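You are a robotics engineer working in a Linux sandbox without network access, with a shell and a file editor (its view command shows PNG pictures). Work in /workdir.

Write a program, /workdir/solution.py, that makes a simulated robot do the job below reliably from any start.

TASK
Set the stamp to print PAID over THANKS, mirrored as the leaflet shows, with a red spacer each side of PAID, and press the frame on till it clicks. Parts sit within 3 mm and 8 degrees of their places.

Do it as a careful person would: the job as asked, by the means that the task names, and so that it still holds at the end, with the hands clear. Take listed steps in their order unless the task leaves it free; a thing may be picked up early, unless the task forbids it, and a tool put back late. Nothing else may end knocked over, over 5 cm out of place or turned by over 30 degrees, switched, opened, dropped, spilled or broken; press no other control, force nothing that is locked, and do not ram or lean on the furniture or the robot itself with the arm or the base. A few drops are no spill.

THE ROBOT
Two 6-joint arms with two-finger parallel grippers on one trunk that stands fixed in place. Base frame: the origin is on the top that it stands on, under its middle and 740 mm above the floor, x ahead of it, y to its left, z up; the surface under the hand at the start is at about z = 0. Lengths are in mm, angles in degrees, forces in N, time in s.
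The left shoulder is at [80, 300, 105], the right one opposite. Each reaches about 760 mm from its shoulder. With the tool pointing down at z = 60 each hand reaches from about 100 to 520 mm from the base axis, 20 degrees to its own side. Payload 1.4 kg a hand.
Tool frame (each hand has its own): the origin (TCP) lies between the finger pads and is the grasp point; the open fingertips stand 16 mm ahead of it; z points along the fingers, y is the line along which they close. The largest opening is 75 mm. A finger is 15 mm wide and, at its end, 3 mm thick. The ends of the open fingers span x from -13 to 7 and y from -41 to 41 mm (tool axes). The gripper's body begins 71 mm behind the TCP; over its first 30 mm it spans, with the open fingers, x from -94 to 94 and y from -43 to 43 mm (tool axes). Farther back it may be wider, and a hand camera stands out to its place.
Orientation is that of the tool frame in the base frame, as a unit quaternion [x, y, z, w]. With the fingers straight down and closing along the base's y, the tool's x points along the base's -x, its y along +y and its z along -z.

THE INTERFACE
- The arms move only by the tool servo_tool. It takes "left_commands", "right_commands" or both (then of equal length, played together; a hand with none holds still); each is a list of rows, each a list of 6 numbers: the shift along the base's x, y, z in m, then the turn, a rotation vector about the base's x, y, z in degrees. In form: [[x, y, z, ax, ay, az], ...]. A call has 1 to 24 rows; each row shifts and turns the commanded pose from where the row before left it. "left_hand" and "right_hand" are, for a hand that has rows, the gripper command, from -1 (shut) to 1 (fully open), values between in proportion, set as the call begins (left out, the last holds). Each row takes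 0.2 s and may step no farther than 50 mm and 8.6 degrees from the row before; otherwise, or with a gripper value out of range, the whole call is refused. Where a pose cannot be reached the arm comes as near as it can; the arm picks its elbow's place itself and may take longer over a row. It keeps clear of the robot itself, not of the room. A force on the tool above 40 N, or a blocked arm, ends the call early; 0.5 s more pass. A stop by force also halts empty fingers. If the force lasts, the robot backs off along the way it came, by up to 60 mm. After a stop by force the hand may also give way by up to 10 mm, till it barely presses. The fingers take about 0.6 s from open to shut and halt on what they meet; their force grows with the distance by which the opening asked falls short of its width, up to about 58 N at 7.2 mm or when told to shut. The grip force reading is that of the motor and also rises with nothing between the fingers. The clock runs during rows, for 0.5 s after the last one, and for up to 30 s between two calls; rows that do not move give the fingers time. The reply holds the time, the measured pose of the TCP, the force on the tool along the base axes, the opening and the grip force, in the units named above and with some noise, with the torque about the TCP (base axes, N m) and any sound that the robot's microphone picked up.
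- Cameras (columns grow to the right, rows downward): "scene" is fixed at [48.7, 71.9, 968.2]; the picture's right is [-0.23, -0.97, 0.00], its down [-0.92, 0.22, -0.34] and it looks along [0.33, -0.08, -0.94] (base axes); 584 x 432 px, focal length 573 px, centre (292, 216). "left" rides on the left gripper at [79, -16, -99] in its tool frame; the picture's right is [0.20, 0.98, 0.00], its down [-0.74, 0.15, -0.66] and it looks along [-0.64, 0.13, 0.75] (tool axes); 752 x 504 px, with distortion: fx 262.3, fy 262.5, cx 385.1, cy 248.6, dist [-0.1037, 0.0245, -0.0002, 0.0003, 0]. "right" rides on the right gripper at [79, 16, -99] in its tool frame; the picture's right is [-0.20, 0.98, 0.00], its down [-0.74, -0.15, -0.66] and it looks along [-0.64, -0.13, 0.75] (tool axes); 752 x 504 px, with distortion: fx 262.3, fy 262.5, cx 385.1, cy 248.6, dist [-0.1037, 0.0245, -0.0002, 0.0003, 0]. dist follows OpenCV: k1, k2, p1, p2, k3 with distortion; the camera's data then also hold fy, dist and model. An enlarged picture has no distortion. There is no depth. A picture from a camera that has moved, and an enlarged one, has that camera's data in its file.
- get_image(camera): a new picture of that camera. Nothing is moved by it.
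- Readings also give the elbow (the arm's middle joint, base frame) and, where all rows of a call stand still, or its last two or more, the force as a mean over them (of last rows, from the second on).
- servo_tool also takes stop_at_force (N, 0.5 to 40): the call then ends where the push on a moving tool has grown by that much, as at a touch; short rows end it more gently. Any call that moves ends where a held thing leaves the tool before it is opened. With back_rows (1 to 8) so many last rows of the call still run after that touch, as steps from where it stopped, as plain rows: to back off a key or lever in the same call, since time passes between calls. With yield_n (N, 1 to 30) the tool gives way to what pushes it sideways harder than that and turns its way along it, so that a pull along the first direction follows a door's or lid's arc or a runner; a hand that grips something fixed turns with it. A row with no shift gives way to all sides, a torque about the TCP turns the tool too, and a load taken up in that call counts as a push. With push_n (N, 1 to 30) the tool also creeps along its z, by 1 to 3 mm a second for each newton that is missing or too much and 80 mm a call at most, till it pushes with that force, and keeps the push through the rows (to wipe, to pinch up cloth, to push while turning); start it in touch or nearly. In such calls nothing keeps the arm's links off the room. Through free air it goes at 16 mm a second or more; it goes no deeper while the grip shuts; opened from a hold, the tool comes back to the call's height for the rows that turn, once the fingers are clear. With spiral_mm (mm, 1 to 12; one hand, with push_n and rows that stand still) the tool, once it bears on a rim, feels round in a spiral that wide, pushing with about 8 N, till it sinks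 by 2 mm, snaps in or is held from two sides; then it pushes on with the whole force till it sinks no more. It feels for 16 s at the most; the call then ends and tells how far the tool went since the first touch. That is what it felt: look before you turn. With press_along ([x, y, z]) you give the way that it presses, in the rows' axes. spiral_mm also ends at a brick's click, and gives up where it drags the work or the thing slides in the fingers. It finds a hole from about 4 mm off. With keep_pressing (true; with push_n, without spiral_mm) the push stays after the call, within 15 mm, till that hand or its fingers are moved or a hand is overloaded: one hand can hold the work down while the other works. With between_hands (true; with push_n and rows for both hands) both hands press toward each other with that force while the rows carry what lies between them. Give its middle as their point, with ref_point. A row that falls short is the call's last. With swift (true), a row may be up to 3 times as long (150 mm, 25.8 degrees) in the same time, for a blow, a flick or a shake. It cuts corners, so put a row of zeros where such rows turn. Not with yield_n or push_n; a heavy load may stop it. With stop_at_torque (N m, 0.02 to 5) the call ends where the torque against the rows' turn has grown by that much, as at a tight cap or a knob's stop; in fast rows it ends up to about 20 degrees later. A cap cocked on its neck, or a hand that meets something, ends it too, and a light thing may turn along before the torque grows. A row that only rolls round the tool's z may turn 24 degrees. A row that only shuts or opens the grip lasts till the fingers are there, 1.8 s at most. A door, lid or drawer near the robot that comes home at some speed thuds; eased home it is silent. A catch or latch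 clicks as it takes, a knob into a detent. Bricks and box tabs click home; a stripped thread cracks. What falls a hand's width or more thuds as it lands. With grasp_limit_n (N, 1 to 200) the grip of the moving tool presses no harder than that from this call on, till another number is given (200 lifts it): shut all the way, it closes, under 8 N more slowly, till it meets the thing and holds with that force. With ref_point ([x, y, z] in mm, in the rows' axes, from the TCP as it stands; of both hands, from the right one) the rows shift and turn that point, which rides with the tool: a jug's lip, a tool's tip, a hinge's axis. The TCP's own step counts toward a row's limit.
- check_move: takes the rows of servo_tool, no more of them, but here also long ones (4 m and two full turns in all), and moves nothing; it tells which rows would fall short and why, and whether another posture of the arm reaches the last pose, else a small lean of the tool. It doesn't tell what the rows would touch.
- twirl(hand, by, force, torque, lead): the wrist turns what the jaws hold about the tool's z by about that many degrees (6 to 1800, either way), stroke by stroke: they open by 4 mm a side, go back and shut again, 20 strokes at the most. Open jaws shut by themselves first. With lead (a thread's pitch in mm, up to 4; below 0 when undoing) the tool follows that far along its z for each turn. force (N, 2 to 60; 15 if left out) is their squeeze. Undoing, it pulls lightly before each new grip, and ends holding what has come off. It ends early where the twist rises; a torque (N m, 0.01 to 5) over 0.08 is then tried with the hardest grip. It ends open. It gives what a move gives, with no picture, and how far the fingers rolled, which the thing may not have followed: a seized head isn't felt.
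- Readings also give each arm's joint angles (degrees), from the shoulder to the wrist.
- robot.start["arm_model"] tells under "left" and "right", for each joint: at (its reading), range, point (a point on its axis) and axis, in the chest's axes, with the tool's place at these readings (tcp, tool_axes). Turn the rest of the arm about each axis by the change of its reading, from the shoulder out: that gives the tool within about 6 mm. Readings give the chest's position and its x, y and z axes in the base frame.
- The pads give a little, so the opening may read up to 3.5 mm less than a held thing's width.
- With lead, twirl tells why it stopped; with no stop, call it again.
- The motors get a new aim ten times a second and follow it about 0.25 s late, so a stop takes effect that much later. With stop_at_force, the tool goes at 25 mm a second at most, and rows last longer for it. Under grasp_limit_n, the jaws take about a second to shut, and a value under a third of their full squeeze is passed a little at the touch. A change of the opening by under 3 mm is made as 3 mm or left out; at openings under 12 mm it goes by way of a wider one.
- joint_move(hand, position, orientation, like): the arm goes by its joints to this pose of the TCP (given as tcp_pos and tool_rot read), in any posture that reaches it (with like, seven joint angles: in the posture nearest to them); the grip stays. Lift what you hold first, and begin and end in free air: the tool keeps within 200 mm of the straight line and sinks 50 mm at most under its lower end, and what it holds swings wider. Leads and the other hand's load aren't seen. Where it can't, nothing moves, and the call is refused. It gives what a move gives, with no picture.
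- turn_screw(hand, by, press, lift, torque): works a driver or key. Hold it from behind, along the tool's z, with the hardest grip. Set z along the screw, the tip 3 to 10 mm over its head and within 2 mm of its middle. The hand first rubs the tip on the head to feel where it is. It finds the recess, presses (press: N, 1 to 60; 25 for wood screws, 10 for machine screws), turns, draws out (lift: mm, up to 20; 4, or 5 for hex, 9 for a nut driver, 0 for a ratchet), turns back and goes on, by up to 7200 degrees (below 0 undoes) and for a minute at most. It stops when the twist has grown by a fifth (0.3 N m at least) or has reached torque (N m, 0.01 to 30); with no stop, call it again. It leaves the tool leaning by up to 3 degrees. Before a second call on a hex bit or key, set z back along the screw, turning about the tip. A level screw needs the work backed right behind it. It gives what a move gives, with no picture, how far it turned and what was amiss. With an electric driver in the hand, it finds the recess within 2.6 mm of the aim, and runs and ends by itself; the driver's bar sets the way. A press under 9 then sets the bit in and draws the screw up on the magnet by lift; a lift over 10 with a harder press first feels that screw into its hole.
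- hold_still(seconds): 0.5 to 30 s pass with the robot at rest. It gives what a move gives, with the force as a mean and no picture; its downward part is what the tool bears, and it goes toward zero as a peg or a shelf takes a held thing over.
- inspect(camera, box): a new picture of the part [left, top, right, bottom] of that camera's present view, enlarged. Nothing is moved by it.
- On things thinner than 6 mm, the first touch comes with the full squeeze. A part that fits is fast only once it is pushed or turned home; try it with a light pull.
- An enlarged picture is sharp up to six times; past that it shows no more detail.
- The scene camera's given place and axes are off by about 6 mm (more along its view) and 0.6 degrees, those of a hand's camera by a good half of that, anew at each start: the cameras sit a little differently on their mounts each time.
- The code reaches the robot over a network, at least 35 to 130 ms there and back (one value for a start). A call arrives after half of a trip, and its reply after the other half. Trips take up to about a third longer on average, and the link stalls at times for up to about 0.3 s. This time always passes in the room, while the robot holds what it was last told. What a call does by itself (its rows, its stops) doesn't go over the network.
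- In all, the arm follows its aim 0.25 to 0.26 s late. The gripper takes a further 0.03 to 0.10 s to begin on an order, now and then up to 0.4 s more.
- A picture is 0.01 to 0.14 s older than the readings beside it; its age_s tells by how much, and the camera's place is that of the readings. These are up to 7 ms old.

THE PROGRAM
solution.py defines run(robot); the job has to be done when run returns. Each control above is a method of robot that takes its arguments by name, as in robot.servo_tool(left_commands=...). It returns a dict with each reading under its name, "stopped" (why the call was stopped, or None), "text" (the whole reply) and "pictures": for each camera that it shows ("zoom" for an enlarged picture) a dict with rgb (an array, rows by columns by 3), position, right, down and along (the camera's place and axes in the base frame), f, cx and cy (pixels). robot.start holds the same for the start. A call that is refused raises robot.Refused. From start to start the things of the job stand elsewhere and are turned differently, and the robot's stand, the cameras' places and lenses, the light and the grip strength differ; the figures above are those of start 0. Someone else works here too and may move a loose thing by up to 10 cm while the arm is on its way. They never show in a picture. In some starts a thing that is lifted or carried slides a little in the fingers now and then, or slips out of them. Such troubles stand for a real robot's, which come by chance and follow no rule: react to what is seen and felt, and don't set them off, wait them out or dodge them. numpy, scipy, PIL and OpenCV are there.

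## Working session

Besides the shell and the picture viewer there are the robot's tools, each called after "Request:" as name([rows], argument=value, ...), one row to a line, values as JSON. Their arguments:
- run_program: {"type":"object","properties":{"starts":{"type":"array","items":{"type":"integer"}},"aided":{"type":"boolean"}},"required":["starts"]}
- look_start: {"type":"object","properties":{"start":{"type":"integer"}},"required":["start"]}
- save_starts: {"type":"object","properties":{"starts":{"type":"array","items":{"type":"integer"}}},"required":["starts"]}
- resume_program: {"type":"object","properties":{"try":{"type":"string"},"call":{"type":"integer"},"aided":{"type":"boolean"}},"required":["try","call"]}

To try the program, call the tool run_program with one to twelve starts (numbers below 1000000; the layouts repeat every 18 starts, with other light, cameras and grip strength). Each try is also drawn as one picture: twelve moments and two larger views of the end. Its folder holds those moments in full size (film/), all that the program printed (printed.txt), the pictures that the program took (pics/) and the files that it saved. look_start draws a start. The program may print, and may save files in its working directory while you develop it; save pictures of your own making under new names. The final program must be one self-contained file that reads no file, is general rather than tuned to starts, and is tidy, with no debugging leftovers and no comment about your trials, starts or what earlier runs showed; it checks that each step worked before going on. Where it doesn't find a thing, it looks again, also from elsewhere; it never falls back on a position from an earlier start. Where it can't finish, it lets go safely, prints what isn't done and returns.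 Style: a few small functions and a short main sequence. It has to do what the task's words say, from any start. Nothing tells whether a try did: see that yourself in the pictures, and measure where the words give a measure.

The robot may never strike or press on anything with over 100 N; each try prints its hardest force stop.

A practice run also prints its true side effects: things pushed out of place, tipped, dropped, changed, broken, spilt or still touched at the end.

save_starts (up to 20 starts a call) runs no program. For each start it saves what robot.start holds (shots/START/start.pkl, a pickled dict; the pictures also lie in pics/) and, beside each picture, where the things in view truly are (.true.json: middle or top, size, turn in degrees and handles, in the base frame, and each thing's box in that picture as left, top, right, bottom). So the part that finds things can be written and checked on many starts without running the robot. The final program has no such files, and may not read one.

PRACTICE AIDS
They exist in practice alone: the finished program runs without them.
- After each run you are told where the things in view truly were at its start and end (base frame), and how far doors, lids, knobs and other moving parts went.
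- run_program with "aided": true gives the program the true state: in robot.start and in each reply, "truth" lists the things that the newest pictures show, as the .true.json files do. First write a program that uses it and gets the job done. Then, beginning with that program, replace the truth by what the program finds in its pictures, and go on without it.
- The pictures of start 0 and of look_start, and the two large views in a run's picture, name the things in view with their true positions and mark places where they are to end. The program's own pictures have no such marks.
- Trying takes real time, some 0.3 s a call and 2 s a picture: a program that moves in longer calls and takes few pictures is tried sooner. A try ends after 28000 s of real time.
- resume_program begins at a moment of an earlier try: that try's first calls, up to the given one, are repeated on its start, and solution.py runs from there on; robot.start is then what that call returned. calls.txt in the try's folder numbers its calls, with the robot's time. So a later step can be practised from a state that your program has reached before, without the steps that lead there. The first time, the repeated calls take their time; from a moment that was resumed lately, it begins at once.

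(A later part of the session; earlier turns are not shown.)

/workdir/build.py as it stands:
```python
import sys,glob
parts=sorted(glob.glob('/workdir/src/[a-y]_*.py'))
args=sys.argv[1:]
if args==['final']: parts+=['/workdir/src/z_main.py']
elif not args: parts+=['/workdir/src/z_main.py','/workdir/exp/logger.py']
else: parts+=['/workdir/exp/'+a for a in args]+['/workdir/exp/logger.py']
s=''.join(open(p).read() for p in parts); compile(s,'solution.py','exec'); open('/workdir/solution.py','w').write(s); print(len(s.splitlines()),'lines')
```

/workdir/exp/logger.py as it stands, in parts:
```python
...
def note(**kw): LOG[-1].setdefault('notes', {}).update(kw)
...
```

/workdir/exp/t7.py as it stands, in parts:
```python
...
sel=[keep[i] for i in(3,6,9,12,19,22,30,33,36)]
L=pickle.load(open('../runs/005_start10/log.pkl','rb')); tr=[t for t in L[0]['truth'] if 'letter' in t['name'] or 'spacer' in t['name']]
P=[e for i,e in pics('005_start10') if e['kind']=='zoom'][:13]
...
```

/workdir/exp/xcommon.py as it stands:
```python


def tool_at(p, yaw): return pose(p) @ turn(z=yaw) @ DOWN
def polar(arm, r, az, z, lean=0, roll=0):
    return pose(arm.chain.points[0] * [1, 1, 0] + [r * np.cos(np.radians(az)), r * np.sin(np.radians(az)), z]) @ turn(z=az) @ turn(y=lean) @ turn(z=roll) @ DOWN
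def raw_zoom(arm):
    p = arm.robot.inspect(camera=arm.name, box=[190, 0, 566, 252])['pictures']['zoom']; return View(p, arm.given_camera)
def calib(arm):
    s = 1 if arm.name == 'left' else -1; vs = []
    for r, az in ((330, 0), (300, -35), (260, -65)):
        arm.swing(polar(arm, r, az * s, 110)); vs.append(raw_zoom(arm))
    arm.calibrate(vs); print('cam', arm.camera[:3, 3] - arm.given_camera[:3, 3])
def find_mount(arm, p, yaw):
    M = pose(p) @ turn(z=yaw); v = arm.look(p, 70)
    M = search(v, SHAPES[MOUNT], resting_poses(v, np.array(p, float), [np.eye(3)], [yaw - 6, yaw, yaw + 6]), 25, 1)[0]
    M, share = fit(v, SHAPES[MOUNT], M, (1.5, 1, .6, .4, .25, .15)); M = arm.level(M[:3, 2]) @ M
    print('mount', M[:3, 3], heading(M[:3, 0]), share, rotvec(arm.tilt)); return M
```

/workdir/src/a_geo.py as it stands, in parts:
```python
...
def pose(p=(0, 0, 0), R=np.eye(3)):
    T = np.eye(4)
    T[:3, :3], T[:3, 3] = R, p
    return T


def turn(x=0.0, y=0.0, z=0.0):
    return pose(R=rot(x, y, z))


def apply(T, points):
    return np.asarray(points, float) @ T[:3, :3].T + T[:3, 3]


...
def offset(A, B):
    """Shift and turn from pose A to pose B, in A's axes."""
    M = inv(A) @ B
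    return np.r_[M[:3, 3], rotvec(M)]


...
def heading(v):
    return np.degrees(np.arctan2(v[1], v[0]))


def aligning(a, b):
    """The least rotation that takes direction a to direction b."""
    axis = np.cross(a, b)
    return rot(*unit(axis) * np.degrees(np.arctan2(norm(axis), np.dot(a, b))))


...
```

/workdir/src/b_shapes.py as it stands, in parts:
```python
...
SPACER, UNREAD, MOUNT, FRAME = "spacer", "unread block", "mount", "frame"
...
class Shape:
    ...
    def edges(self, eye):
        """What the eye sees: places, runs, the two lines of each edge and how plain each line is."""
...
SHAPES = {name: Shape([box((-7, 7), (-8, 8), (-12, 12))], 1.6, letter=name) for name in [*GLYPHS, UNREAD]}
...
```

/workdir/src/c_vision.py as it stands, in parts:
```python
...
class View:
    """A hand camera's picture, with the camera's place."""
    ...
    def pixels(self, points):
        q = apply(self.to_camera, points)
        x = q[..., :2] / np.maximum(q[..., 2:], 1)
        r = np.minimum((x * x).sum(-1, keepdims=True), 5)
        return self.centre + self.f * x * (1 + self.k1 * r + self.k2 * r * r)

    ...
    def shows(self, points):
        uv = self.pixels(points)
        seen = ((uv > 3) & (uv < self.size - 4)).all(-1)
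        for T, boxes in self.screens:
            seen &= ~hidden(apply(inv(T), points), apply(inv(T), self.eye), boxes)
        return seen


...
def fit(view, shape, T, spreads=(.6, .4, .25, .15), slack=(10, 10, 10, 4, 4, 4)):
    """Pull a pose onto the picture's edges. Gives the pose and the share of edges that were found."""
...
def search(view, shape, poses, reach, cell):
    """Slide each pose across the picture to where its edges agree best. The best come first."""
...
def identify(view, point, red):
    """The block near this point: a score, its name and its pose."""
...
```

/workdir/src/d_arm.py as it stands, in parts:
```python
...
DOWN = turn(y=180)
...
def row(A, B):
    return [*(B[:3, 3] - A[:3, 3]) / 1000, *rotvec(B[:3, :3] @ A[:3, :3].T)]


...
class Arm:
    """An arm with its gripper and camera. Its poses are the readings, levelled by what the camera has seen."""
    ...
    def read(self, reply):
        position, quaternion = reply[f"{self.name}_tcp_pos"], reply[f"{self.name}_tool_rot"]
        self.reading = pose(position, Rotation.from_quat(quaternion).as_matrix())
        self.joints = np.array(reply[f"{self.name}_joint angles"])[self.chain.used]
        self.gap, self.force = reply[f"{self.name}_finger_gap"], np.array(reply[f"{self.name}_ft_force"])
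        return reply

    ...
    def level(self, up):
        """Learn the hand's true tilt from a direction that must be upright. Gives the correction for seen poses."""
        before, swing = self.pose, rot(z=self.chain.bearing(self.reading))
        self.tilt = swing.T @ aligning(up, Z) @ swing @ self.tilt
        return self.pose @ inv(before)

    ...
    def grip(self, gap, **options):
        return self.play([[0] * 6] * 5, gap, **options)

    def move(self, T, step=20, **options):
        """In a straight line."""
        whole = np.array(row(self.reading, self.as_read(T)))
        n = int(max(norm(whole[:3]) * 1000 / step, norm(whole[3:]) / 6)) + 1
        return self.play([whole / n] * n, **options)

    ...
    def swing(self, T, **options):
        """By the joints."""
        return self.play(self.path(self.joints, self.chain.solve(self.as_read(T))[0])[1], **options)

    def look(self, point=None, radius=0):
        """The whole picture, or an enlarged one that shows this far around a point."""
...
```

```bash
cd /workdir; cat > exp/dev.py <<'E'
import pickle,glob,time,sys,json
import numpy as np
np.set_printoptions(suppress=True,precision=2,linewidth=220)
for f in sorted(glob.glob('/workdir/src/[a-y]_*.py')): exec(compile(open(f).read(),f,'exec'))
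def rundir(run): return glob.glob(f'/workdir/runs/{run}*')[0]
def load(run): return pickle.load(open(rundir(run)+'/log.pkl','rb'))
def pic(run,e):
    (c,p),=e['pics'].items(); f=f"{rundir(run)}/pics/{e['n']:03d}_{c}.png"; return dict(p,rgb=np.ascontiguousarray(cv2.imread(f)[...,::-1]))
def mkview(run,e):
    p=pic(run,e); v=View(p,e['notes']['T'],e['notes']['screens']); v.rgb=p['rgb']; return v
def draw(v,name,T,im=None,k=1,col=(0,255,0)):
    im=cv2.resize(v.rgb[...,::-1],None,fx=k,fy=k,interpolation=cv2.INTER_CUBIC) if im is None else im
    P,D,L,w=(SHAPES[name] if isinstance(name,str) else name).edges(apply(inv(T),v.eye)); P=L[np.arange(len(L)),w.argmax(1)]; P=apply(T,P); P=P[v.shows(P)]
    for p in (v.pixels(P)+.5)*k-.5: cv2.circle(im,(int(p[0]*16),int(p[1]*16)),16,col,-1,cv2.LINE_AA,4)
    return im
def sheet(ims,c,f='/workdir/pics/m.png',s=1):
    h=max(i.shape[0] for i in ims);w=max(i.shape[1] for i in ims)
    ims=[cv2.copyMakeBorder(i,0,h-i.shape[0],0,w-i.shape[1],0) for i in ims]
    while len(ims)%c: ims.append(ims[0]*0)
    cv2.imwrite(f,cv2.resize(np.vstack([np.hstack(ims[i:i+c]) for i in range(0,len(ims),c)]),None,fx=s,fy=s,interpolation=cv2.INTER_AREA))
def tname(t):
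    n=t['name']; return SPACER if 'spacer' in n else n[7].upper() if n.startswith('letter') else MOUNT if 'mount' in n else FRAME if 'frame' in n else None
def rd(e,h): return pose(e[h+'_tcp_pos'],Rotation.from_quat(e[h+'_tool_rot']).as_matrix())
E
cat > exp/a1.py <<'E'
from dev import *
L=load('010'); 
print(L[5]['text'])
i0=[i for i,e in enumerate(L) if 'M' in e.get('notes',{})][0]
T0=rd(L[i0-1],'left'); q0=np.array(L[i0-1]['left_joint angles']); c=np.zeros(6); n0=L[i0]['notes']
S0=inv(n0['M'])@n0['tool']
for i in range(i0+1,len(L)):
    e=L[i]
    if e['kind']=='servo_tool':
        c+=np.sum(e['args']['left_commands'],0)*[1000,1000,1000,1,1,1]; s=''
        if i+1<len(L) and 'M' in L[i+1].get('notes',{}):
            n=L[i+1]['notes']; S=n0['M']@inv(n['M'])@n['tool']; s=np.array(row(n['tool'],S))*[1000,1000,1000,1,1,1]
        f=lambda a:' '.join('%5.1f'%x for x in a)
        print(f(c),'|',f(np.array(row(T0,rd(e,'left')))*[1000,1000,1000,1,1,1]),'|',f(s),'|',f(np.delete(e['left_joint angles']-q0,2)),'|',f(e['left_ft_force']))
E
cd exp; python a1.py
```

```text
clock: 5.3
left_tcp_pos: [171.3, 62.1, 111.5]
left_tool_rot: [0.536, 0.844, -0.003, 0.001]
left_ft_force: [-0.7, -0.9, -0.4]
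left_wrist_torque: [0.05, -0.02, 0.04]
left_finger_gap: 75.0
left_finger_force: 0.0
left_joint angles: [64.8, 7.3, 0.0, 99.8, 72.5, 89.8, -0.1]
left_elbow: [83.2, 251.9, 366.8]
right_tcp_pos: [397.3, -296.3, 118.2]
right_tool_rot: [0.0, 1.0, 0.002, -0.018]
right_ft_force: [-0.2, -0.1, 0.2]
right_wrist_torque: [0.0, 0.02, -0.03]
right_finger_gap: 75.0
right_finger_force: 0.0
right_joint angles: [0.5, 26.7, 0.0, 73.5, 81.9, 89.8, 0.4]
right_elbow: [199.1, -299.0, 340.9]
left joints allow a turn about the tool's z of: [120.0, -120.0]
chest position: [-0.1, 0.0, 105.0]
chest axes: [[1.0, 0.0, 0.0], [0.0, 1.0, 0.0], [0.0, 0.0, 1.0]]
  1.5   0.0   0.0   0.0   0.0   0.0 |   0.4   1.5  -1.2   0.0   0.2   0.2 |  -0.0  -0.7   0.4   0.4  -0.1  -0.0 |  -0.3   0.1   0.0   0.1  -0.1  -0.2 |  -0.3   0.1   0.6
  3.0   0.0   0.0   0.0   0.0   0.0 |   1.1   1.3  -2.0   0.0   0.3   0.2 |  -0.4  -0.6   0.2   0.2   0.0  -0.1 |  -0.3   0.4  -0.1   0.0  -0.1  -0.2 |  -1.5   0.3   0.7
  4.5   0.0   0.0   0.0   0.0   0.0 |   2.6   2.0  -2.3  -0.1   0.4   0.2 |  -0.1  -0.5   0.1   0.4   0.1  -0.1 |  -0.5   0.7  -0.4   0.1  -0.1  -0.5 |  -0.5   0.3  -0.5
  6.0   0.0   0.0   0.0   0.0   0.0 |   4.4   1.2  -1.5  -0.1   0.2   0.1 |   0.1  -0.5   0.5   0.4  -0.1  -0.1 |  -0.5   0.9  -0.8   0.1  -0.1  -0.5 |  -0.3   0.2  -0.1
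  7.5   0.0   0.0   0.0   0.0   0.0 |   6.9   1.4  -2.4  -0.1   0.2   0.1 |  -0.1  -0.6   0.1   0.3  -0.1  -0.1 |  -0.7   1.4  -1.3   0.1  -0.1  -0.7 |  -1.6  -0.1  -0.2
  6.0   0.0   0.0   0.0   0.0   0.0 |   6.2   0.2  -2.1   0.0   0.2  -0.1 |   0.2  -0.1  -0.3   0.2   0.0   0.0 |  -0.5   1.3  -1.3   0.1  -0.1  -0.7 |   1.8  -1.9   0.3
  4.5   0.0   0.0   0.0   0.0   0.0 |   5.7   1.6  -2.8   0.0   0.3  -0.0 |  -0.1  -0.4   1.3   1.3  -0.7  -0.2 |  -0.6   1.3  -1.0   0.1  -0.1  -0.7 |   1.3  -0.3   0.2
  3.0   0.0   0.0   0.0   0.0   0.0 |   4.1   1.7  -2.9   0.1   0.4  -0.0 |   0.1   0.2  -0.0   0.3  -0.0   0.1 |  -0.5   1.1  -0.7   0.1  -0.1  -0.6 |   0.9  -0.5   0.2
  1.5   0.0   0.0   0.0   0.0   0.0 |   2.6   1.9  -2.8   0.1   0.6  -0.2 |   0.3   0.6  -0.2   0.4   0.1   0.1 |  -0.5   0.8  -0.4   0.1  -0.1  -0.6 |   0.6   0.0   0.6
  0.0   0.0   0.0   0.0   0.0   0.0 |   1.9   1.9  -2.7   0.1   0.6  -0.2 |   0.4   0.7  -0.2   0.3   0.0   0.2 |  -0.4   0.7  -0.3   0.1  -0.1  -0.6 |   1.8  -0.6  -0.7
 -1.5   0.0   0.0   0.0   0.0   0.0 |  -0.6   1.8  -3.5   0.1   0.6  -0.2 |   0.6   0.8  -0.0   0.3   0.1   0.2 |  -0.2   0.4   0.4  -0.1  -0.1  -0.4 |   0.1   0.2  -0.2
 -3.0   0.0   0.0   0.0   0.0   0.0 |  -2.8   2.5  -3.6   0.2   0.6  -0.0 |   0.4   0.8  -0.1   0.4  -0.0   0.2 |  -0.2  -0.1   0.9  -0.1  -0.1  -0.2 |   0.6  -0.9  -0.2
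 -1.5   0.0   0.0   0.0   0.0   0.0 |  -2.7   2.8  -3.7   0.2   0.6  -0.0 |   0.2   0.4  -0.0   0.3  -0.1   0.1 |  -0.2   0.0   0.9  -0.1  -0.1  -0.3 |   0.4   0.0  -0.5
  0.0   0.0   0.0   0.0   0.0   0.0 |  -0.8   3.4  -3.2   0.0   0.5   0.2 |  -0.0  -0.2   0.1   0.3   0.0   0.0 |  -0.5   0.1   0.6  -0.2  -0.1  -0.3 |  -2.8   0.1  -0.7
  0.0   1.5   0.0   0.0   0.0   0.0 |  -1.1   3.2  -3.0   0.1   0.6   0.1 |  -0.0  -0.3   0.1   0.3  -0.0   0.0 |  -0.4   0.0   0.6  -0.2  -0.1  -0.4 |  -0.4   0.5   0.5
  0.0   3.0   0.0   0.0   0.0   0.0 |  -0.7   4.1  -3.2   0.1   0.6   0.1 |  -0.0  -0.8  -0.0   0.4  -0.1  -0.1 |  -0.6   0.0   0.6  -0.1  -0.1  -0.6 |  -1.8  -0.2  -0.3
  0.0   4.5   0.0   0.0   0.0   0.0 |   0.5   5.7  -2.9   0.1   0.6  -0.0 |  -0.3  -0.6  -0.1   0.3   0.0  -0.0 |  -0.9   0.0   0.6  -0.2  -0.1  -0.9 |   0.8   0.2  -0.6
  0.0   6.0   0.0   0.0   0.0   0.0 |   0.2   6.6  -3.3   0.1   0.6  -0.0 |  -0.3  -0.7   0.2   0.4  -0.0  -0.1 |  -1.0   0.0   0.7  -0.2  -0.1  -1.0 |   1.1  -0.7   0.0
  0.0   7.5   0.0   0.0   0.0   0.0 |   0.8   8.0  -3.3   0.1   0.6  -0.0 |  -0.3  -0.6   0.0   0.4  -0.0  -0.1 |  -1.3   0.0   0.7  -0.1  -0.1  -1.3 |   0.9  -0.6   0.5
  0.0   6.0   0.0   0.0   0.0   0.0 |   0.3   7.0  -3.1   0.1   0.6  -0.2 |   0.4   0.7  -0.2   0.3   0.0   0.2 |  -1.0   0.0   0.7  -0.1  -0.1  -1.3 |   1.1   0.0  -0.5
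  0.0   4.5   0.0   0.0   0.0   0.0 |   0.4   7.1  -3.1   0.0   0.5  -0.0 |   0.4   0.5  -0.2   0.4   0.1   0.1 |  -1.1   0.0   0.7  -0.2  -0.1  -1.1 |   0.8  -0.1   0.0
  0.0   3.0   0.0   0.0   0.0   0.0 |   0.3   5.9  -3.0   0.0   0.5  -0.1 |   0.4   1.2   0.1   0.3   0.0   0.2 |  -0.9   0.0   0.6  -0.1  -0.1  -1.0 |  -0.1   0.9  -0.8
  0.0   1.5   0.0   0.0   0.0   0.0 |  -0.4   3.8  -3.0   0.0   0.5  -0.1 |   0.2   1.1  -0.0   0.4   0.0   0.2 |  -0.5   0.0   0.6  -0.2  -0.1  -0.7 |  -0.5   1.8   1.1
  0.0   0.0   0.0   0.0   0.0   0.0 |  -0.1   3.4  -2.9   0.1   0.4  -0.1 |   0.2   1.0   0.1   0.4  -0.1   0.2 |  -0.5   0.1   0.5  -0.2  -0.1  -0.7 |  -1.3   0.4  -0.9
  0.0  -1.5   0.0   0.0   0.0   0.0 |  -0.2   1.9  -2.5  -0.1   0.4  -0.1 |   0.4   0.8   0.0   0.4  -0.1   0.2 |  -0.3   0.1   0.4  -0.2  -0.1  -0.4 |  -0.8   0.4  -0.3
  0.0  -3.0   0.0   0.0   0.0   0.0 |   0.0  -0.2  -2.3   0.0   0.3  -0.0 |   0.7   1.0   0.3   0.3  -0.1   0.2 |   0.1   0.3   0.1  -0.1  -0.1   0.0 |   0.6   0.1  -0.2
  0.0  -1.5   0.0   0.0   0.0   0.0 |   0.9   0.3  -2.2  -0.2   0.2  -0.0 |   0.1   0.4   0.2   0.3   0.0   0.1 |  -0.1   0.3   0.1  -0.2  -0.1  -0.1 |  -0.4   0.2  -1.0
  0.0   0.0   0.0   0.0   0.0   0.0 |   0.4   1.8  -2.9   0.0   0.3   0.2 |  -0.1  -0.5  -0.0   0.4   0.0  -0.0 |  -0.3   0.2   0.3  -0.2  -0.1  -0.2 |   2.1  -1.2   0.5
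  0.0   0.0   1.5   0.0   0.0   0.0 |   0.1   1.9  -3.0   0.1   0.4   0.1 |   0.1  -0.5   0.0   0.3  -0.1  -0.0 |  -0.3   0.3   0.2  -0.1  -0.1  -0.2 |  -1.4   1.4  -0.7
  0.0   0.0   3.0   0.0   0.0   0.0 |  -0.5   1.8  -2.1   0.0   0.5   0.1 |   0.1  -0.7  -0.3   0.4  -0.0  -0.0 |  -0.3   0.2   0.1   0.2  -0.1  -0.2 |   0.2   1.0   0.1
  0.0   0.0   4.5   0.0   0.0   0.0 |  -0.2   1.7  -1.3   0.0   0.5   0.1 |  -0.1  -0.7  -0.1   0.3  -0.1  -0.0 |  -0.3   0.2  -0.1   0.3  -0.1  -0.2 |   0.2  -0.1   0.2
  0.0   0.0   6.0   0.0   0.0   0.0 |   0.5   1.4   1.1  -0.1   0.4   0.1 |   0.1  -0.4  -0.1   0.3  -0.1   0.0 |  -0.2   0.2  -0.6   0.8  -0.1  -0.2 |  -0.3  -0.1  -0.6
  0.0   0.0   7.5   0.0   0.0   0.0 |   0.4   1.0   2.6   0.1   0.6  -0.0 |  -0.2  -0.7  -0.3   0.4  -0.0  -0.1 |  -0.2   0.2  -1.0   1.2  -0.1  -0.2 |   0.3   0.1   0.3
  0.0   0.0   6.0   0.0   0.0   0.0 |   0.9   1.2   2.4  -0.1   0.4   0.1 |  -0.0  -0.3   0.0   0.3  -0.1  -0.0 |  -0.2   0.2  -0.9   1.1  -0.1  -0.2 |  -0.1   0.4  -0.8
  0.0   0.0   4.5   0.0   0.0   0.0 |  -0.2   1.8   0.6   0.1   0.6   0.1 |  -0.0  -0.1  -0.3   0.2   0.1  -0.0 |  -0.3   0.2  -0.5   0.8  -0.1  -0.2 |   0.6   0.5  -0.4
  0.0   0.0   3.0   0.0   0.0   0.0 |   0.5   1.8   0.8  -0.1   0.4   0.2 |  -0.3  -0.4   0.1  -0.0   0.1  -0.1 |  -0.3   0.2  -0.5   0.7  -0.1  -0.3 |   1.5  -1.7   1.1
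  0.0   0.0   1.5   0.0   0.0   0.0 |   0.6   1.8  -0.8  -0.1   0.4   0.2 |  -0.1  -0.7   0.0   0.4   0.0  -0.0 |  -0.3   0.2  -0.1   0.2  -0.1  -0.3 |   2.2   0.3   1.1
  0.0   0.0   0.0   0.0   0.0   0.0 |   0.1   1.9  -2.1  -0.1   0.4   0.2 |   0.2  -0.6   0.0   0.4  -0.0  -0.0 |  -0.3   0.2   0.2   0.0  -0.1  -0.2 |   0.7  -0.5   1.0
  0.0   0.0  -1.5   0.0   0.0   0.0 |  -0.2   1.9  -3.6  -0.1   0.4   0.2 |  -0.3  -0.6   0.0   0.4  -0.0  -0.0 |  -0.3   0.2   0.5  -0.3  -0.1  -0.2 |   0.4  -0.1   0.4
  0.0   0.0  -3.0   0.0   0.0   0.0 |   0.6   1.6  -3.8  -0.2   0.2   0.2 |  -0.1  -0.5   0.3   0.4  -0.1  -0.0 |  -0.3   0.2   0.5  -0.6  -0.1  -0.3 |   0.2   0.2   0.3
  0.0   0.0  -1.5   0.0   0.0   0.0 |   0.3   1.6  -3.6  -0.1   0.2   0.2 |   0.1  -0.6   0.2   0.3  -0.1  -0.0 |  -0.3   0.2   0.5  -0.5  -0.1  -0.2 |  -0.8  -0.6  -0.2
  0.0   0.0   0.0   0.0   0.0   0.0 |   0.2   1.8  -3.7   0.0   0.3   0.1 |   0.1  -0.6   0.2   0.3  -0.1  -0.0 |  -0.3   0.2   0.5  -0.4  -0.1  -0.2 |   0.5   0.5  -0.4
  0.0   0.0   0.0   0.8   0.0   0.0 |   0.4   1.3  -3.2   0.2   0.1   0.2 |   0.3   0.8   0.0   0.2   0.0   0.2 |  -0.1   0.2   0.4  -0.4   0.3   0.0 |  -1.0   0.6  -0.2
  0.0   0.0   0.0   1.6   0.0   0.0 |   0.6   2.3  -2.7   1.3   0.3   0.2 |   0.1  -0.1   0.2   0.4   0.1  -0.0 |   0.2   0.8  -0.3   0.3   1.0   0.3 |  -1.1   0.3  -0.2
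  0.0   0.0   0.0   2.4   0.0   0.0 |   0.5   1.3  -2.3   2.0   0.3   0.1 |   0.9   0.8   0.4  -0.1  -0.1   0.2 |   0.6   1.2  -0.6   0.7   1.7   0.6 |  -0.2   0.9   0.3
  0.0   0.0   0.0   3.2   0.0   0.0 |  -0.1   1.0  -3.0   2.8   0.6   0.0 |   1.3   0.5   0.2  -0.3  -0.1   0.1 |   1.0   1.6  -0.9   1.0   2.3   0.9 |  -0.5   1.2  -0.4
  0.0   0.0   0.0   4.0   0.0   0.0 |   0.5   1.6  -3.1   3.4   0.1  -0.1 |   0.5   0.5   1.6   0.6  -0.9  -0.1 |   1.3   1.6  -0.9   0.9   3.0   1.1 |  -0.4   0.5  -0.7
  0.0   0.0   0.0   3.2   0.0   0.0 |   0.8   1.6  -3.3   2.9   0.2   0.0 |   0.2  -0.0   1.2   0.5  -0.5  -0.2 |   1.1   1.6  -0.9   0.8   2.6   0.9 |  -0.1  -0.1   0.1
  0.0   0.0   0.0   2.4   0.0   0.0 |   0.2   1.4  -3.5   2.4   0.6   0.0 |   0.4  -0.8   0.5   0.5  -0.2  -0.1 |   0.9   1.5  -0.9   0.9   2.1   0.8 |   0.6  -2.0  -0.4
  0.0   0.0   0.0   1.6   0.0   0.0 |   0.5   1.3  -3.6   1.8   0.6   0.1 |  -0.0  -0.5   0.2   0.0  -0.2  -0.1 |   0.5   1.2  -0.6   0.6   1.4   0.5 |   1.0  -1.2  -1.0
  0.0   0.0   0.0   0.8   0.0   0.0 |   0.4   1.7  -3.3   1.1   0.5   0.1 |   0.1  -0.5  -0.1   0.4   0.0  -0.1 |   0.2   0.9  -0.3   0.4   0.8   0.2 |   1.5  -1.4   0.3
  0.0   0.0   0.0   0.0   0.0   0.0 |   0.2   1.6  -3.6   0.4   0.6   0.2 |  -0.1  -0.5  -0.2   0.3   0.0  -0.0 |  -0.1   0.6   0.0   0.0   0.1   0.0 |  -0.1  -0.7   0.3
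  0.0   0.0   0.0  -0.8   0.0   0.0 |  -0.2   1.9  -3.0  -0.3   0.7   0.3 |  -0.4  -0.6  -0.2   0.4  -0.0  -0.0 |  -0.5   0.3   0.3  -0.1  -0.5  -0.2 |  -0.1  -0.6   0.6
  0.0   0.0   0.0  -1.6   0.0   0.0 |   0.5   1.8  -4.4  -1.0   0.8  -0.0 |  -0.2  -0.4  -0.3   0.4  -0.0  -0.0 |  -0.9   0.2   0.5  -0.5  -1.3  -0.9 |  -0.1  -0.2   0.3
  0.0   0.0   0.0  -0.8   0.0   0.0 |   0.3   1.6  -3.5  -1.1   0.7  -0.0 |   0.0  -0.2  -0.4   0.3   0.1   0.0 |  -0.8   0.1   0.5  -0.4  -1.2  -0.9 |   0.1  -0.6   0.4
  0.0   0.0   0.0   0.0   0.0   0.0 |  -0.2   1.8  -3.3  -0.3   0.5  -0.1 |   0.4   0.7  -0.2   0.3   0.1   0.2 |  -0.4   0.1   0.5  -0.3  -0.4  -0.6 |   0.3   0.5  -0.3
  0.0   0.0   0.0   0.0   0.8   0.0 |   0.4   1.9  -3.2  -0.1   0.8  -0.0 |   0.6   0.2   0.1   0.3  -0.0   0.1 |  -0.5   0.6  -0.1   0.2  -0.5  -0.6 |  -1.0   0.1  -0.2
  0.0   0.0   0.0   0.0   1.6   0.0 |   0.5   2.1  -2.8  -0.1   1.8   0.1 |   0.8  -0.6   0.3   0.4  -0.2  -0.1 |  -0.7   1.4  -1.3   1.5  -0.9  -0.7 |  -2.3   1.3  -0.4
  0.0   0.0   0.0   0.0   2.4   0.0 |   0.7   0.8  -2.2  -0.3   2.6   0.1 |   0.6  -0.9   0.2   0.3  -0.2  -0.1 |  -0.7   2.1  -2.3   2.5  -1.3  -0.7 |  -0.9  -0.7  -1.0
  0.0   0.0   0.0   0.0   3.2   0.0 |   0.1   1.1  -2.8  -0.2   3.5   0.1 |   0.6  -0.9   0.2   0.3  -0.2  -0.2 |  -0.9   2.8  -3.0   3.4  -1.6  -0.8 |  -0.1  -1.0  -1.6
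  0.0   0.0   0.0   0.0   4.0   0.0 |  -0.3   1.4  -2.5  -0.3   4.0  -0.1 |   0.7  -1.0   0.2   0.3  -0.3  -0.2 |  -1.1   3.0  -3.4   4.0  -1.9  -1.2 |  -1.6  -0.3   0.1
  0.0   0.0   0.0   0.0   3.2   0.0 |   0.8   0.5  -2.3  -0.2   3.6  -0.2 |   0.3  -0.6   0.1   0.2  -0.0  -0.1 |  -0.9   3.0  -3.4   3.6  -1.7  -1.2 |   1.5  -1.2   0.4
  0.0   0.0   0.0   0.0   2.4   0.0 |   0.4   1.7  -4.0  -0.2   3.3   0.1 |   0.3   0.0   0.1   0.3   0.1  -0.0 |  -1.0   2.7  -2.6   2.9  -1.6  -1.0 |   2.6  -1.9   0.6
  0.0   0.0   0.0   0.0   1.6   0.0 |   0.0   1.7  -4.3  -0.2   2.5   0.1 |   0.6  -0.0   0.2   0.3   0.0   0.0 |  -0.8   1.9  -1.6   1.9  -1.1  -0.7 |  -0.5   0.5  -0.8
  0.0   0.0   0.0   0.0   0.8   0.0 |   0.2   2.1  -4.4  -0.2   1.7  -0.0 |   0.3   0.9  -0.1   0.4   0.1   0.1 |  -0.7   1.3  -0.7   1.0  -0.8  -0.7 |   2.2  -1.8   0.9
  0.0   0.0   0.0   0.0   0.0   0.0 |  -0.1   1.1  -4.0  -0.1   0.7  -0.0 |   0.4   0.7  -0.3   0.3   0.1   0.2 |  -0.3   0.5   0.2  -0.1  -0.3  -0.3 |   3.2  -0.7   0.0
  0.0   0.0   0.0   0.0  -0.8   0.0 |  -0.7   1.3  -3.9  -0.2   0.1  -0.0 |   0.1   0.8  -0.2   0.2   0.1   0.2 |  -0.2  -0.1   1.0  -0.9  -0.2  -0.3 |  -0.9   0.7  -0.3
  0.0   0.0   0.0   0.0  -1.6   0.0 |   0.5   2.3  -3.8  -0.2  -0.6   0.3 |  -0.2  -0.0  -0.4   0.3   0.1   0.1 |  -0.3  -0.7   1.7  -1.7   0.2  -0.1 |   3.5  -1.3   0.3
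  0.0   0.0   0.0   0.0  -0.8   0.0 |  -0.4   1.7  -3.2  -0.2  -0.6   0.2 |   0.4   0.7   0.0   0.2  -0.0   0.2 |  -0.1  -0.6   1.6  -1.5   0.2  -0.1 |  -1.7  -0.4   0.0
  0.0   0.0   0.0   0.0   0.0   0.0 |  -0.1   1.1  -1.9  -0.3   0.2   0.2 |   0.3  -0.3   0.0   0.3  -0.1   0.0 |  -0.2  -0.1   0.5  -0.4  -0.3  -0.1 |  -0.9   0.6  -0.1
  0.0   0.0   0.0   0.0   0.0   0.8 |   0.0   1.2  -2.7  -0.1   0.4   0.6 |  |  -0.3   0.3   0.3  -0.3  -0.2   0.3 |  -0.5   0.0  -0.1
  0.0   0.0   0.0   0.0   0.0   1.6 |  -0.4   1.1  -2.7  -0.1   0.3   1.4 |  |  -0.2   0.3   0.3  -0.3  -0.2   1.1 |  -0.2  -0.4   0.4
  0.0   0.0   0.0   0.0   0.0   2.4 |  -0.4   0.9  -2.5  -0.3   0.3   2.1 |  |  -0.3   0.3   0.2  -0.3  -0.2   1.8 |  -0.4   0.5  -0.3
  0.0   0.0   0.0   0.0   0.0   3.2 |  -0.8   0.6  -2.5  -0.3   0.3   2.8 |  |  -0.3   0.3   0.1  -0.3  -0.2   2.6 |  -0.5   0.2   0.1
  0.0   0.0   0.0   0.0   0.0   4.0 |  -0.8   1.0  -2.3  -0.3   0.3   3.5 |  |  -0.4   0.3   0.0  -0.3  -0.2   3.1 |  -1.2  -0.8  -0.7
  0.0   0.0   0.0   0.0   0.0   3.2 |  -0.1   1.3  -2.1  -0.3   0.2   3.3 |  |  -0.5   0.3   0.0  -0.4  -0.2   2.8 |   0.1  -0.8  -0.4
  0.0   0.0   0.0   0.0   0.0   2.4 |  -0.2   1.1  -2.4  -0.2   0.3   2.3 |  |  -0.3   0.3   0.1  -0.4  -0.2   2.0 |   0.1   0.2   0.8
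  0.0   0.0   0.0   0.0   0.0   1.6 |   0.1   1.1  -3.0  -0.2   0.3   1.8 |  |  -0.3   0.3   0.2  -0.4  -0.2   1.4 |  -1.2  -0.9  -0.1
  0.0   0.0   0.0   0.0   0.0   0.8 |   0.5   1.0  -2.9  -0.2   0.3   1.0 |  |  -0.3   0.3   0.2  -0.3  -0.2   0.7 |   0.7  -0.3  -0.2
  0.0   0.0   0.0   0.0   0.0   0.0 |   0.8   1.1  -2.7  -0.2   0.3   0.2 |  |  -0.3   0.3   0.2  -0.3  -0.2  -0.1 |  -0.2  -0.5  -0.1
  0.0   0.0   0.0   0.0   0.0  -0.8 |   0.7   1.6  -3.5  -0.1   0.3  -0.7 |  |  -0.3   0.3   0.4  -0.3  -0.2  -1.0 |   1.1  -1.4   1.1
  0.0   0.0   0.0   0.0   0.0  -1.6 |   1.0   1.4  -3.6  -0.1   0.5  -1.5 |  |  -0.3   0.3   0.4  -0.3  -0.2  -1.7 |   0.2  -0.3  -0.3
  0.0   0.0   0.0   0.0   0.0  -0.8 |   0.7   1.5  -3.6  -0.1   0.4  -1.0 |  |  -0.3   0.3   0.4  -0.3  -0.2  -1.3 |   0.5  -0.3   0.6
  0.0   0.0   0.0   0.0   0.0   0.0 |   0.1   1.6  -3.5  -0.1   0.6  -0.4 |  |  -0.3   0.3   0.4  -0.2  -0.2  -0.7 |  -0.5   0.1  -0.5
```

```bash
cd /workdir; cat >> exp/xcommon.py <<'E'
def track(v, name, T, reach=4, slack=(10, 10, 10, 2, 2, 4)):
    T = search(v, SHAPES[name], [T], reach, .7)[0]
    T, share = fit(v, SHAPES[name], T, slack=slack); note(**{'fit' + name: (T, share)}); return T, share
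def fmt(a): return ' '.join('%5.1f' % x for x in a)
def flat(T): return pose(T[:3, 3], aligning(T[:3, 2], Z) @ T[:3, :3])
def xpick(arm, p, red, tips=12):
    b = heading(p - arm.chain.points[0])
    arm.swing(tool_at(p + [0, 0, 50], b), gap=28)
    v = arm.look(p, 30); score, name, B = identify(v, p, red); B = arm.level(B[:3, 2]) @ B
    print('found', name, score, B[:3, 3] - p)
    half = SHAPES[name].boxes[0, 1, 2]
    if abs((heading(B[:3, 0]) - b + 180) % 360 - 180) > 90: B = B @ turn(z=180)
    grasp = pose((0, 0, tips - half + 16)) @ DOWN @ pose((-1.5, 0, 0))
    arm.swing(B @ grasp @ pose((0, 0, -28)))
    for up in (22, 22, 10):
        v = arm.look(B[:3, 3], 20); B, share = track(v, name, B, 7); B = arm.level(B[:3, 2]) @ B
        print(' err', fmt(offset(B @ grasp, arm.pose)), round(share, 2))
        arm.move(B @ grasp @ pose((0, 0, -up)))
    v = arm.look(B[:3, 3], 20); B, share = track(v, name, B); print(' err', fmt(offset(B @ grasp, arm.pose)), round(share, 2))
    arm.move(B @ grasp)
    v = arm.look(B[:3, 3], 20); B, share = track(v, name, B); print(' err', fmt(offset(B @ grasp, arm.pose)), round(share, 2))
    r = arm.grip(0); print(' gap', arm.gap, r['left_finger_force'], arm.force)
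    arm.move(pose((0, 0, 35)) @ arm.pose)
    v = arm.look(apply(arm.pose @ inv(grasp), (0, 0, 0)), 20); B, share = track(v, name, arm.pose @ inv(grasp))
    print(' held', fmt(offset(B @ grasp, arm.pose)), round(share, 2), arm.gap)
    return name, inv(arm.pose) @ B
def both(arm, name, held, M, reach=4):
    v = arm.look(apply(arm.pose @ held, (0, 0, -12)), 42)
    B, s1 = track(v, name, arm.pose @ held, 2); v.screens.append((B, SHAPES[name].boxes))
    v.screens += [(M @ S, SHAPES[n].boxes) for n, S in PLACED]
    M = search(v, SHAPES[MOUNT], [M], reach, 1)[0]
    M, s2 = fit(v, SHAPES[MOUNT], M, (1, .6, .4, .25, .15), (10, 10, 10, .5, .5, 4)); note(fitmount=(M, s2))
    return B, M, (round(s1, 2), round(s2, 2))
PLACED = []
def xinsert(arm, name, held, M, x, y, extra):
    half = SHAPES[name].boxes[0, 1, 2]
    S = pose((x, y, half - 9.2))
    arm.swing(M @ pose((extra, 0, 35)) @ S @ inv(held))
    v = arm.look(M[:3, 3], 65); v.screens.append((arm.pose @ held, SHAPES[name].boxes))
    M = search(v, SHAPES[MOUNT], [M], 12, 1)[0]; M, s = fit(v, SHAPES[MOUNT], M, (1.5, 1, .6, .4, .25, .15)); M = arm.level(M[:3, 2]) @ M
    arm.move(M @ pose((extra, 0, 28)) @ S @ inv(held))
    for up, tol in ((28, 1.5), (12.5, .6)):
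        for k in range(5):
            B, M, s = both(arm, name, held, M); held = inv(arm.pose) @ B
            goal = M @ pose((extra, 0, up)) @ S; e = offset(goal, B); print('  up', up, fmt(e), s, arm.force)
            if abs(e[:2]).max() < tol and abs(e[2]) < 2 and abs(e[5]) < 1: break
            arm.move(goal @ inv(held))
    for dz in (-5, -5, -4):
        arm.move(pose((0, 0, dz)) @ arm.pose, step=3)
        B, M, s = both(arm, name, held, M); held = inv(arm.pose) @ B; print('  down', fmt(offset(M @ S, B)), s, arm.force)
    for k in range(2):
        e = offset(M @ S, B)
        if e[0] < .4: break
        arm.move(pose(-e[0] * M[:3, 0]) @ arm.pose, step=3)
        B, M, s = both(arm, name, held, M); held = inv(arm.pose) @ B; print('  slide', fmt(offset(M @ S, B)), s, arm.force, M[:3, 3])
    arm.grip(21); arm.move(pose((0, 0, 30)) @ arm.pose)
    v = arm.look(M[:3, 3], 60); M, s = fit(v, SHAPES[MOUNT], search(v, SHAPES[MOUNT], [M], 5, 1)[0], (1, .6, .4, .25, .15))
    B, s1 = track(v, name, M @ S); print('  end', fmt(offset(M @ S, B)), s, s1, arm.gap); PLACED.append((name, inv(M) @ B))
    return M
E
cat > exp/x2.py <<'E'
def run(robot):
    arm = Arm(robot, 'left'); calib(arm)
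    p = np.array([285, 198, 35.]); yaw = 58; b = heading(p - arm.chain.points[0])
    yaw = b + (yaw - b + 90) % 180 - 90
    arm.swing(tool_at(p + [0, 0, 70], yaw)); M = find_mount(arm, p, yaw)
    for i, (p, red) in enumerate([((269, 62, 18.5), 1), ((174, 55, 12), 0), ((80, 30, 12), 0), ((138, -51, 12), 0), ((302, -17, 18.5), 1)]):
        name, held = xpick(arm, np.array(p, float), red)
        M = xinsert(arm, name, held, M, -35.5 + 14 * i, 15.5, 2)
E
python - <<'E'
import json
for c in('scene',):
    for t in json.load(open(f'/workdir/shots/9/pics/000_{c}.true.json'))['things']: print(t['name'],t['centre'],t['yaw'])
E
python build.py xcommon.py x2.py
```

```text
stamp mount [285.0, 198.0, 18.0] 58.0
blank spacer [302.0, -17.0, 19.0] 77.0
letter p block [452.0, -138.0, 21.0] -35.0
letter a block [268.0, -129.0, 21.0] -99.0
letter i block [80.0, 30.0, 13.0] -42.0
letter d block [138.0, -51.0, 13.0] -135.0
blank spacer [269.0, 62.0, 19.0] -34.0
letter t block [174.0, 55.0, 21.0] -75.0
letter h block [402.0, -171.0, 21.0] -53.0
letter a block [355.0, -164.0, 21.0] 33.0
letter n block [430.0, 61.0, 21.0] -165.0
letter k block [287.0, -169.0, 21.0] -14.0
letter s block [33.0, -160.0, 13.0] 42.0
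type frame [435.0, -50.0, 13.0] -90.0
stamp leaflet [570.0, 220.0, 133.0] -90.0
letter l block [315.0, -78.0, 21.0] 176.0
599 lines
```

```bash
cd /workdir; sed -i 's/(174, 55, 12)/(174, 55, 20)/' exp/x2.py; python build.py xcommon.py x2.py
```

```text
599 lines
```

Request:
run_program(starts=[9], aided=true)

```text
start 9: the program ran to its end; ended at 216 s after 247 calls; force stops 2, the hardest at 40 N; side effects: none; picture: runs/011_start9/film.png
truly, at the start (base frame, mm): stamp mount middle [285.0, 198.0, 18.0], turned 58.0 degrees; blank spacer middle [302.0, -17.0, 19.0], turned 77.0 degrees; letter p block middle [452.0, -138.0, 21.0], turned -35.0 degrees; letter a block middle [268.0, -129.0, 21.0], turned -99.0 degrees; letter i block middle [80.0, 30.0, 13.0], turned -42.0 degrees; letter d block middle [138.0, -51.0, 13.0], turned -135.0 degrees; blank spacer middle [269.0, 62.0, 19.0], turned -34.0 degrees; letter t block middle [174.0, 55.0, 21.0], turned -75.0 degrees; letter h block middle [402.0, -171.0, 21.0], turned -53.0 degrees; letter a block middle [355.0, -164.0, 21.0], turned 33.0 degrees; letter n block middle [430.0, 61.0, 21.0], turned -165.0 degrees; letter k block middle [287.0, -169.0, 21.0], turned -14.0 degrees; letter s block middle [33.0, -160.0, 13.0], turned 42.0 degrees; type frame middle [435.0, -50.0, 13.0], turned -90.0 degrees; stamp leaflet middle [570.0, 220.0, 133.0], turned -90.0 degrees; letter l block middle [315.0, -78.0, 21.0], turned 176.0 degrees
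truly, at the end (base frame, mm): stamp mount middle [286.0, 198.0, 18.0], turned 58.0 degrees; blank spacer middle [312.0, -19.0, 19.0], turned 78.0 degrees; letter p block middle [462.0, -140.0, 21.0], turned -35.0 degrees; letter a block middle [220.0, -104.0, 21.0], turned -90.0 degrees; letter i block middle [80.0, 30.0, 13.0], turned -42.0 degrees; letter d block middle [138.0, -51.0, 13.0], turned -135.0 degrees; blank spacer middle [259.0, 182.0, 37.0], turned 148.0 degrees; letter t block middle [209.0, 59.0, 16.0], turned -75.0 degrees; letter h block middle [413.0, -173.0, 21.0], turned -53.0 degrees; letter a block middle [366.0, -166.0, 21.0], turned 33.0 degrees; letter n block middle [440.0, 59.0, 21.0], turned -165.0 degrees; letter k block middle [298.0, -171.0, 21.0], turned -14.0 degrees; letter s block middle [33.0, -160.0, 13.0], turned 42.0 degrees; type frame middle [445.0, -52.0, 13.0], turned -90.0 degrees; letter l block middle [325.0, -80.0, 21.0], turned 176.0 degrees; letter e block middle [254.0, -33.0, 16.0], turned -64.0 degrees
up 12.5 -249.2 -42.2 -13.6 -70.7  14.6 -85.2 (np.float64(0.13), 0) [ 1.6 -0.1  0. ]
  up 12.5 -242.2 -41.8 -16.3 -69.3  16.5 -82.5 (np.float64(0.24), 0) [ 0.  -1.6  0.1]
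  up 12.5 -239.9 -42.6 -19.5 -69.0  17.3 -81.1 (np.float64(0.19), 0) [ 0.5 -1.1  0.3]
  down -232.5 -41.8 -13.3 -68.1  31.3 -80.9 (np.float64(0.1), 0) [ 1.8 -3.  -0.4]
  down -239.1 -39.0 -11.9 -68.7  43.7 -82.5 (np.float64(0.0), 0) [ 2.1 -3.   5. ]
  down -248.2 -40.2   2.5 -71.3  53.9 -84.4 (np.float64(0.0), 0) [ 2.  -2.  11.1]
  end  -0.1   0.0   3.6   0.0   0.0  -0.0 0 0 21.1
found spacer 0.4754981076520506 [-179.23   57.8  -102.55]
 err  -5.4 -25.7 -110.1  78.5  64.1 -36.0 0.25
 err  -4.8 -26.8 -89.8   8.6  31.0  -3.3 0.34
 err  -3.6 -26.6 -88.7   8.8  30.2  -4.2 0.37
 err  -4.0 -24.2 -90.2  10.6  29.5  -5.4 0.38
 err  -4.8 -23.0 -89.0  11.3  29.9  -5.6 0.41
 gap 0.0 36.5 [-17.8  -5.8  28.3]
 held   1.6  -5.7   1.7  -0.2  -0.1  -1.8 0.2 0.0
  up 28   9.1   4.6  -4.9  31.7  18.6 -18.1 (np.float64(0.15), np.float64(0.21)) [ 1.  -0.7 -0.3]
  up 28  16.9  -1.1  -9.6  32.8  16.8 -23.8 (np.float64(0.13), np.float64(0.22)) [ 0.1 -1.   0.5]
  up 28  14.1  -3.5  -7.3  32.5  16.6 -23.7 (0, np.float64(0.26)) [ 0.4 -1.1 -0.9]
  up 28  15.8  -5.9  -2.4  33.0  15.5 -26.2 (0, np.float64(0.23)) [ 0.2 -0.5  0.7]
  up 28  13.8  -7.7  -4.0  33.2  15.4 -26.9 (np.float64(0.1), np.float64(0.26)) [-0.2 -0.3  0.5]
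  up 12.5  13.2  -6.6  13.9  33.5  15.1 -26.4 (0, np.float64(0.25)) [-0.1  0.   0.1]
  up 12.5   1.9  -9.1  19.4  34.7  14.9 -23.9 (np.float64(0.13), np.float64(0.28)) [0.8 0.2 0.9]
  up 12.5  -1.5  10.9   3.0  37.6  15.4 -21.4 (np.float64(0.13), np.float64(0.22)) [-1.4  2.4 -0.7]
  up 12.5   3.3  10.3   0.8  37.3  17.0 -20.1 (np.float64(0.12), np.float64(0.23)) [0.1 0.5 0. ]
  up 12.5  12.0   7.3  -1.0  36.8  17.2 -22.4 (np.float64(0.21), np.float64(0.25)) [ 1.2 -0.9 -0.7]
  down   5.7   5.8  20.0  36.4  18.2 -25.4 (np.float64(0.16), np.float64(0.23)) [ 1.1 -2.1 -0.6]
  down  16.2   5.8  13.6  36.1  18.6 -26.2 (np.float64(0.16), np.float64(0.29)) [-0.1 -1.6  0.7]
  down  17.1   5.0  13.0  36.4  17.7 -23.7 (np.float64(0.19), np.float64(0.27)) [-0.8  0.1 -0.6]
  slide  14.6   4.3  14.7  35.9  18.5 -25.3 (np.float64(0.24), np.float64(0.28)) [-0.1  1.3 -0.1] [223.75 189.9   53.84]
  slide  14.3   4.9  14.1  35.8  18.7 -25.6 (np.float64(0.25), np.float64(0.28)) [ 0.   2.3 -0.4] [225.41 190.64  53.14]
  end   6.3   2.3  -6.1   0.9  -2.0  -4.3 0.20147701398915957 0.5778864167001355 21.1
calls 248 cpu 25
```

```bash
cd /workdir; head -60 runs/011_start9/printed.txt | sed 's/np.float64//g'
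```

```text
cam [ 1.79 -0.76  3.22]
mount [281.47 191.43  36.51] 56.38579576102509 0.7813650735732975 [ 0.73  2.43 -0.  ]
found spacer 0.4345787539941833 [ 5.77 -0.22 -8.64]
 err   2.1   6.3 -16.9   1.4  -0.2   2.0 0.43
 err   5.1  -1.5 -31.6  -1.1   0.1   0.4 0.41
 err   3.7  -0.1 -15.0   4.5   1.8   0.6 0.34
 err   4.3   0.8  -8.0   1.2  -0.4  -2.1 0.36
 err  -4.4  -0.5   8.9  -0.0  -0.4   3.8 0.61
 gap 12.2 52.6 [ 0.8 -0.6 -0.3]
 held  -4.8  -0.7  10.6   1.7   0.3   0.7 0.68 12.2
  up 28  -0.5   0.7   1.2   0.8   0.4   1.4 ((0.7), (0.86)) [-1.   0.1  0.6]
  up 28   0.2   0.2   0.5   1.0   0.1   1.0 ((0.72), (0.86)) [0.8 0.6 0.5]
  up 28   0.7  -0.2  -1.2  -0.8   0.1  -0.9 ((0.71), (0.86)) [0.9 0.3 1.2]
  up 12.5   0.7  -0.1  14.3  -1.9   0.1  -1.6 ((0.71), (0.86)) [0.9 0.3 1.2]
  up 12.5   0.5   0.5   2.3  -0.7  -0.1  -0.0 ((0.72), (0.87)) [ 0.3 -0.4  1.6]
  up 12.5   0.5   0.8  -1.6   0.2  -0.1  -0.3 ((0.74), (0.87)) [-1.4  0.3 -0.6]
  up 12.5   0.4   0.2  -1.2   0.0  -0.3  -0.2 ((0.72), (0.87)) [-0.9  0.6 -1. ]
  down   3.0  -0.5   8.8   0.7   0.1  -0.1 ((0.75), (0.87)) [0.1 0.4 1.5]
  down   2.9  -0.5   8.4   1.2   0.1   0.2 ((0.75), (0.86)) [-1.1  0.7  6.3]
  down   2.9  -0.5   8.3   1.2   0.1   0.1 ((0.76), (0.86)) [ 0.7  0.6 10.2]
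  slide   2.9  -0.4   8.1   0.6  -0.1   0.3 ((0.74), (0.86)) [ 2.   2.1 10.9] [281.52 188.39  36.94]
  slide   2.6  -0.4   8.0   0.5  -0.5   0.3 ((0.75), (0.86)) [-0.1  3.3 10.2] [281.4  188.43  36.89]
  end   1.1  -1.3   3.3   2.5  -2.7   0.3 0.8077924350516766 0.7073645566983052 21.4
found unread block 0.4205657551432796 [-13.04  38.26  52.97]
 err -12.1   1.9 -14.5  47.2 -13.8 -46.8 0.39
 err -13.6   3.2 -15.0  48.7 -14.9 -46.3 0.46
 err -13.7   3.7 -14.5  49.5 -16.4 -46.1 0.46
 err -11.0   5.7 -20.1  50.6 -17.5 -46.1 0.5
 err -11.3   5.7 -19.1  51.5 -17.1 -44.9 0.48
 gap 0.0 37.8 [-0.7 -0.1  0. ]
 held  -0.2   2.5  -5.0  -1.3  -0.5  10.3 0.53 0.0
  up 28 -145.5   1.4  68.1 -25.7  57.5 -62.9 ((0.28), 0) [-0.9 -0.4  0. ]
  up 28 -145.3   4.1  66.0 -25.0  57.7 -60.7 ((0.31), 0) [0.2 0.7 0.7]
  up 28 -142.5  -0.1  68.2 -24.8  59.3 -60.2 ((0.37), 0) [ 0.3 -0.7  0.1]
  up 28 -143.3   3.5  64.4 -20.9  58.3 -59.4 ((0.51), 0) [-0.4 -0.8 -0.1]
  up 28 -133.2  11.8  75.4 -21.8  57.5 -56.9 ((0.54), 0) [-1.9  0.8  1.2]
  up 12.5 -129.2  12.1  89.6 -22.7  55.9 -56.3 ((0.54), 0) [ 0.1  0.4 -0.1]
  up 12.5 -125.8  13.8  84.0 -21.5  57.2 -55.5 ((0.51), 0) [ 0.4 -2.2 -0.2]
  up 12.5 -128.9  12.8  85.1 -21.8  59.0 -54.4 ((0.42), 0) [-0.5 -0.2  0.5]
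  up 12.5 -127.8  13.6  82.1 -22.0  59.9 -54.6 ((0.4), 0) [ 1.  -0.3 -0.8]
  up 12.5 -123.7  12.0  80.6 -22.8  60.6 -54.1 ((0.42), 0) [ 0.   0.  -0.4]
  down -121.5  12.5  89.2 -23.5  61.6 -54.5 ((0.42), 0) [-1.2 -0.8  1.4]
  down -119.4  13.8  87.0 -23.5  61.8 -54.6 ((0.41), 0) [ 0.7  0.2 -0.8]
  down -113.6  13.7  84.8 -22.9  61.5 -54.8 ((0.39), 0) [0.  0.  0.7]
  end  -5.0   4.3  12.0  -1.2  -1.8   5.3 0.20758670469350893 0.4571025383534163 21.1
found unread block 0.5767648297146759 [ 107.72 -100.87   64.23]
 err  -7.7  -1.8 -30.9   1.2  -1.0  -1.1 0.12
 err   4.9   5.7 -16.9   0.4   0.5   2.2 0.21
 err   8.0   5.8 -15.5   1.0  -0.0   1.4 0.25
 err  -0.5  -5.3  -9.2   1.6  -0.1   0.4 0.19
 err   3.2  -4.4  -4.8   2.0   0.3   4.9 0.18
 gap 0.0 40.4 [ 0.4 -1.   0.1]
 held   2.9   4.8   1.7  -0.5   0.1   0.0 0.06 0.0
  up 28  -0.3  -2.8   2.7  -0.6  -0.5  -0.1 ((0.55), (0.88)) [-2.5  0.  -1.1]
  up 28  -0.5  -2.6   2.0  -0.8  -0.4   0.2 ((0.46), (0.9)) [0.7 0.1 0.3]
  up 28  -5.4  -2.4   6.4  -1.4   0.2  -0.0 ((0.48), (0.92)) [ 0.2  0.1 -0.6]
  up 28   2.4  -2.0  -1.0   0.1  -0.5  -0.1 ((0.56), (0.89)) [0.2 0.1 0.1]
  up 28   9.2  -2.0  -8.3   1.5  -0.4  -0.3 ((0.61), (0.91)) [ 1.2 -0.6  0.7]
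  up 12.5   2.8  -0.4  15.7  -0.1   0.4  -3.4 ((0.52), (0.92)) [ 0.5 -0.3  0.3]
  up 12.5  -7.2  -0.5   7.6   0.4  -0.4  -0.0 ((0.66), (0.91)) [-2.2 -0.5  0. ]
```

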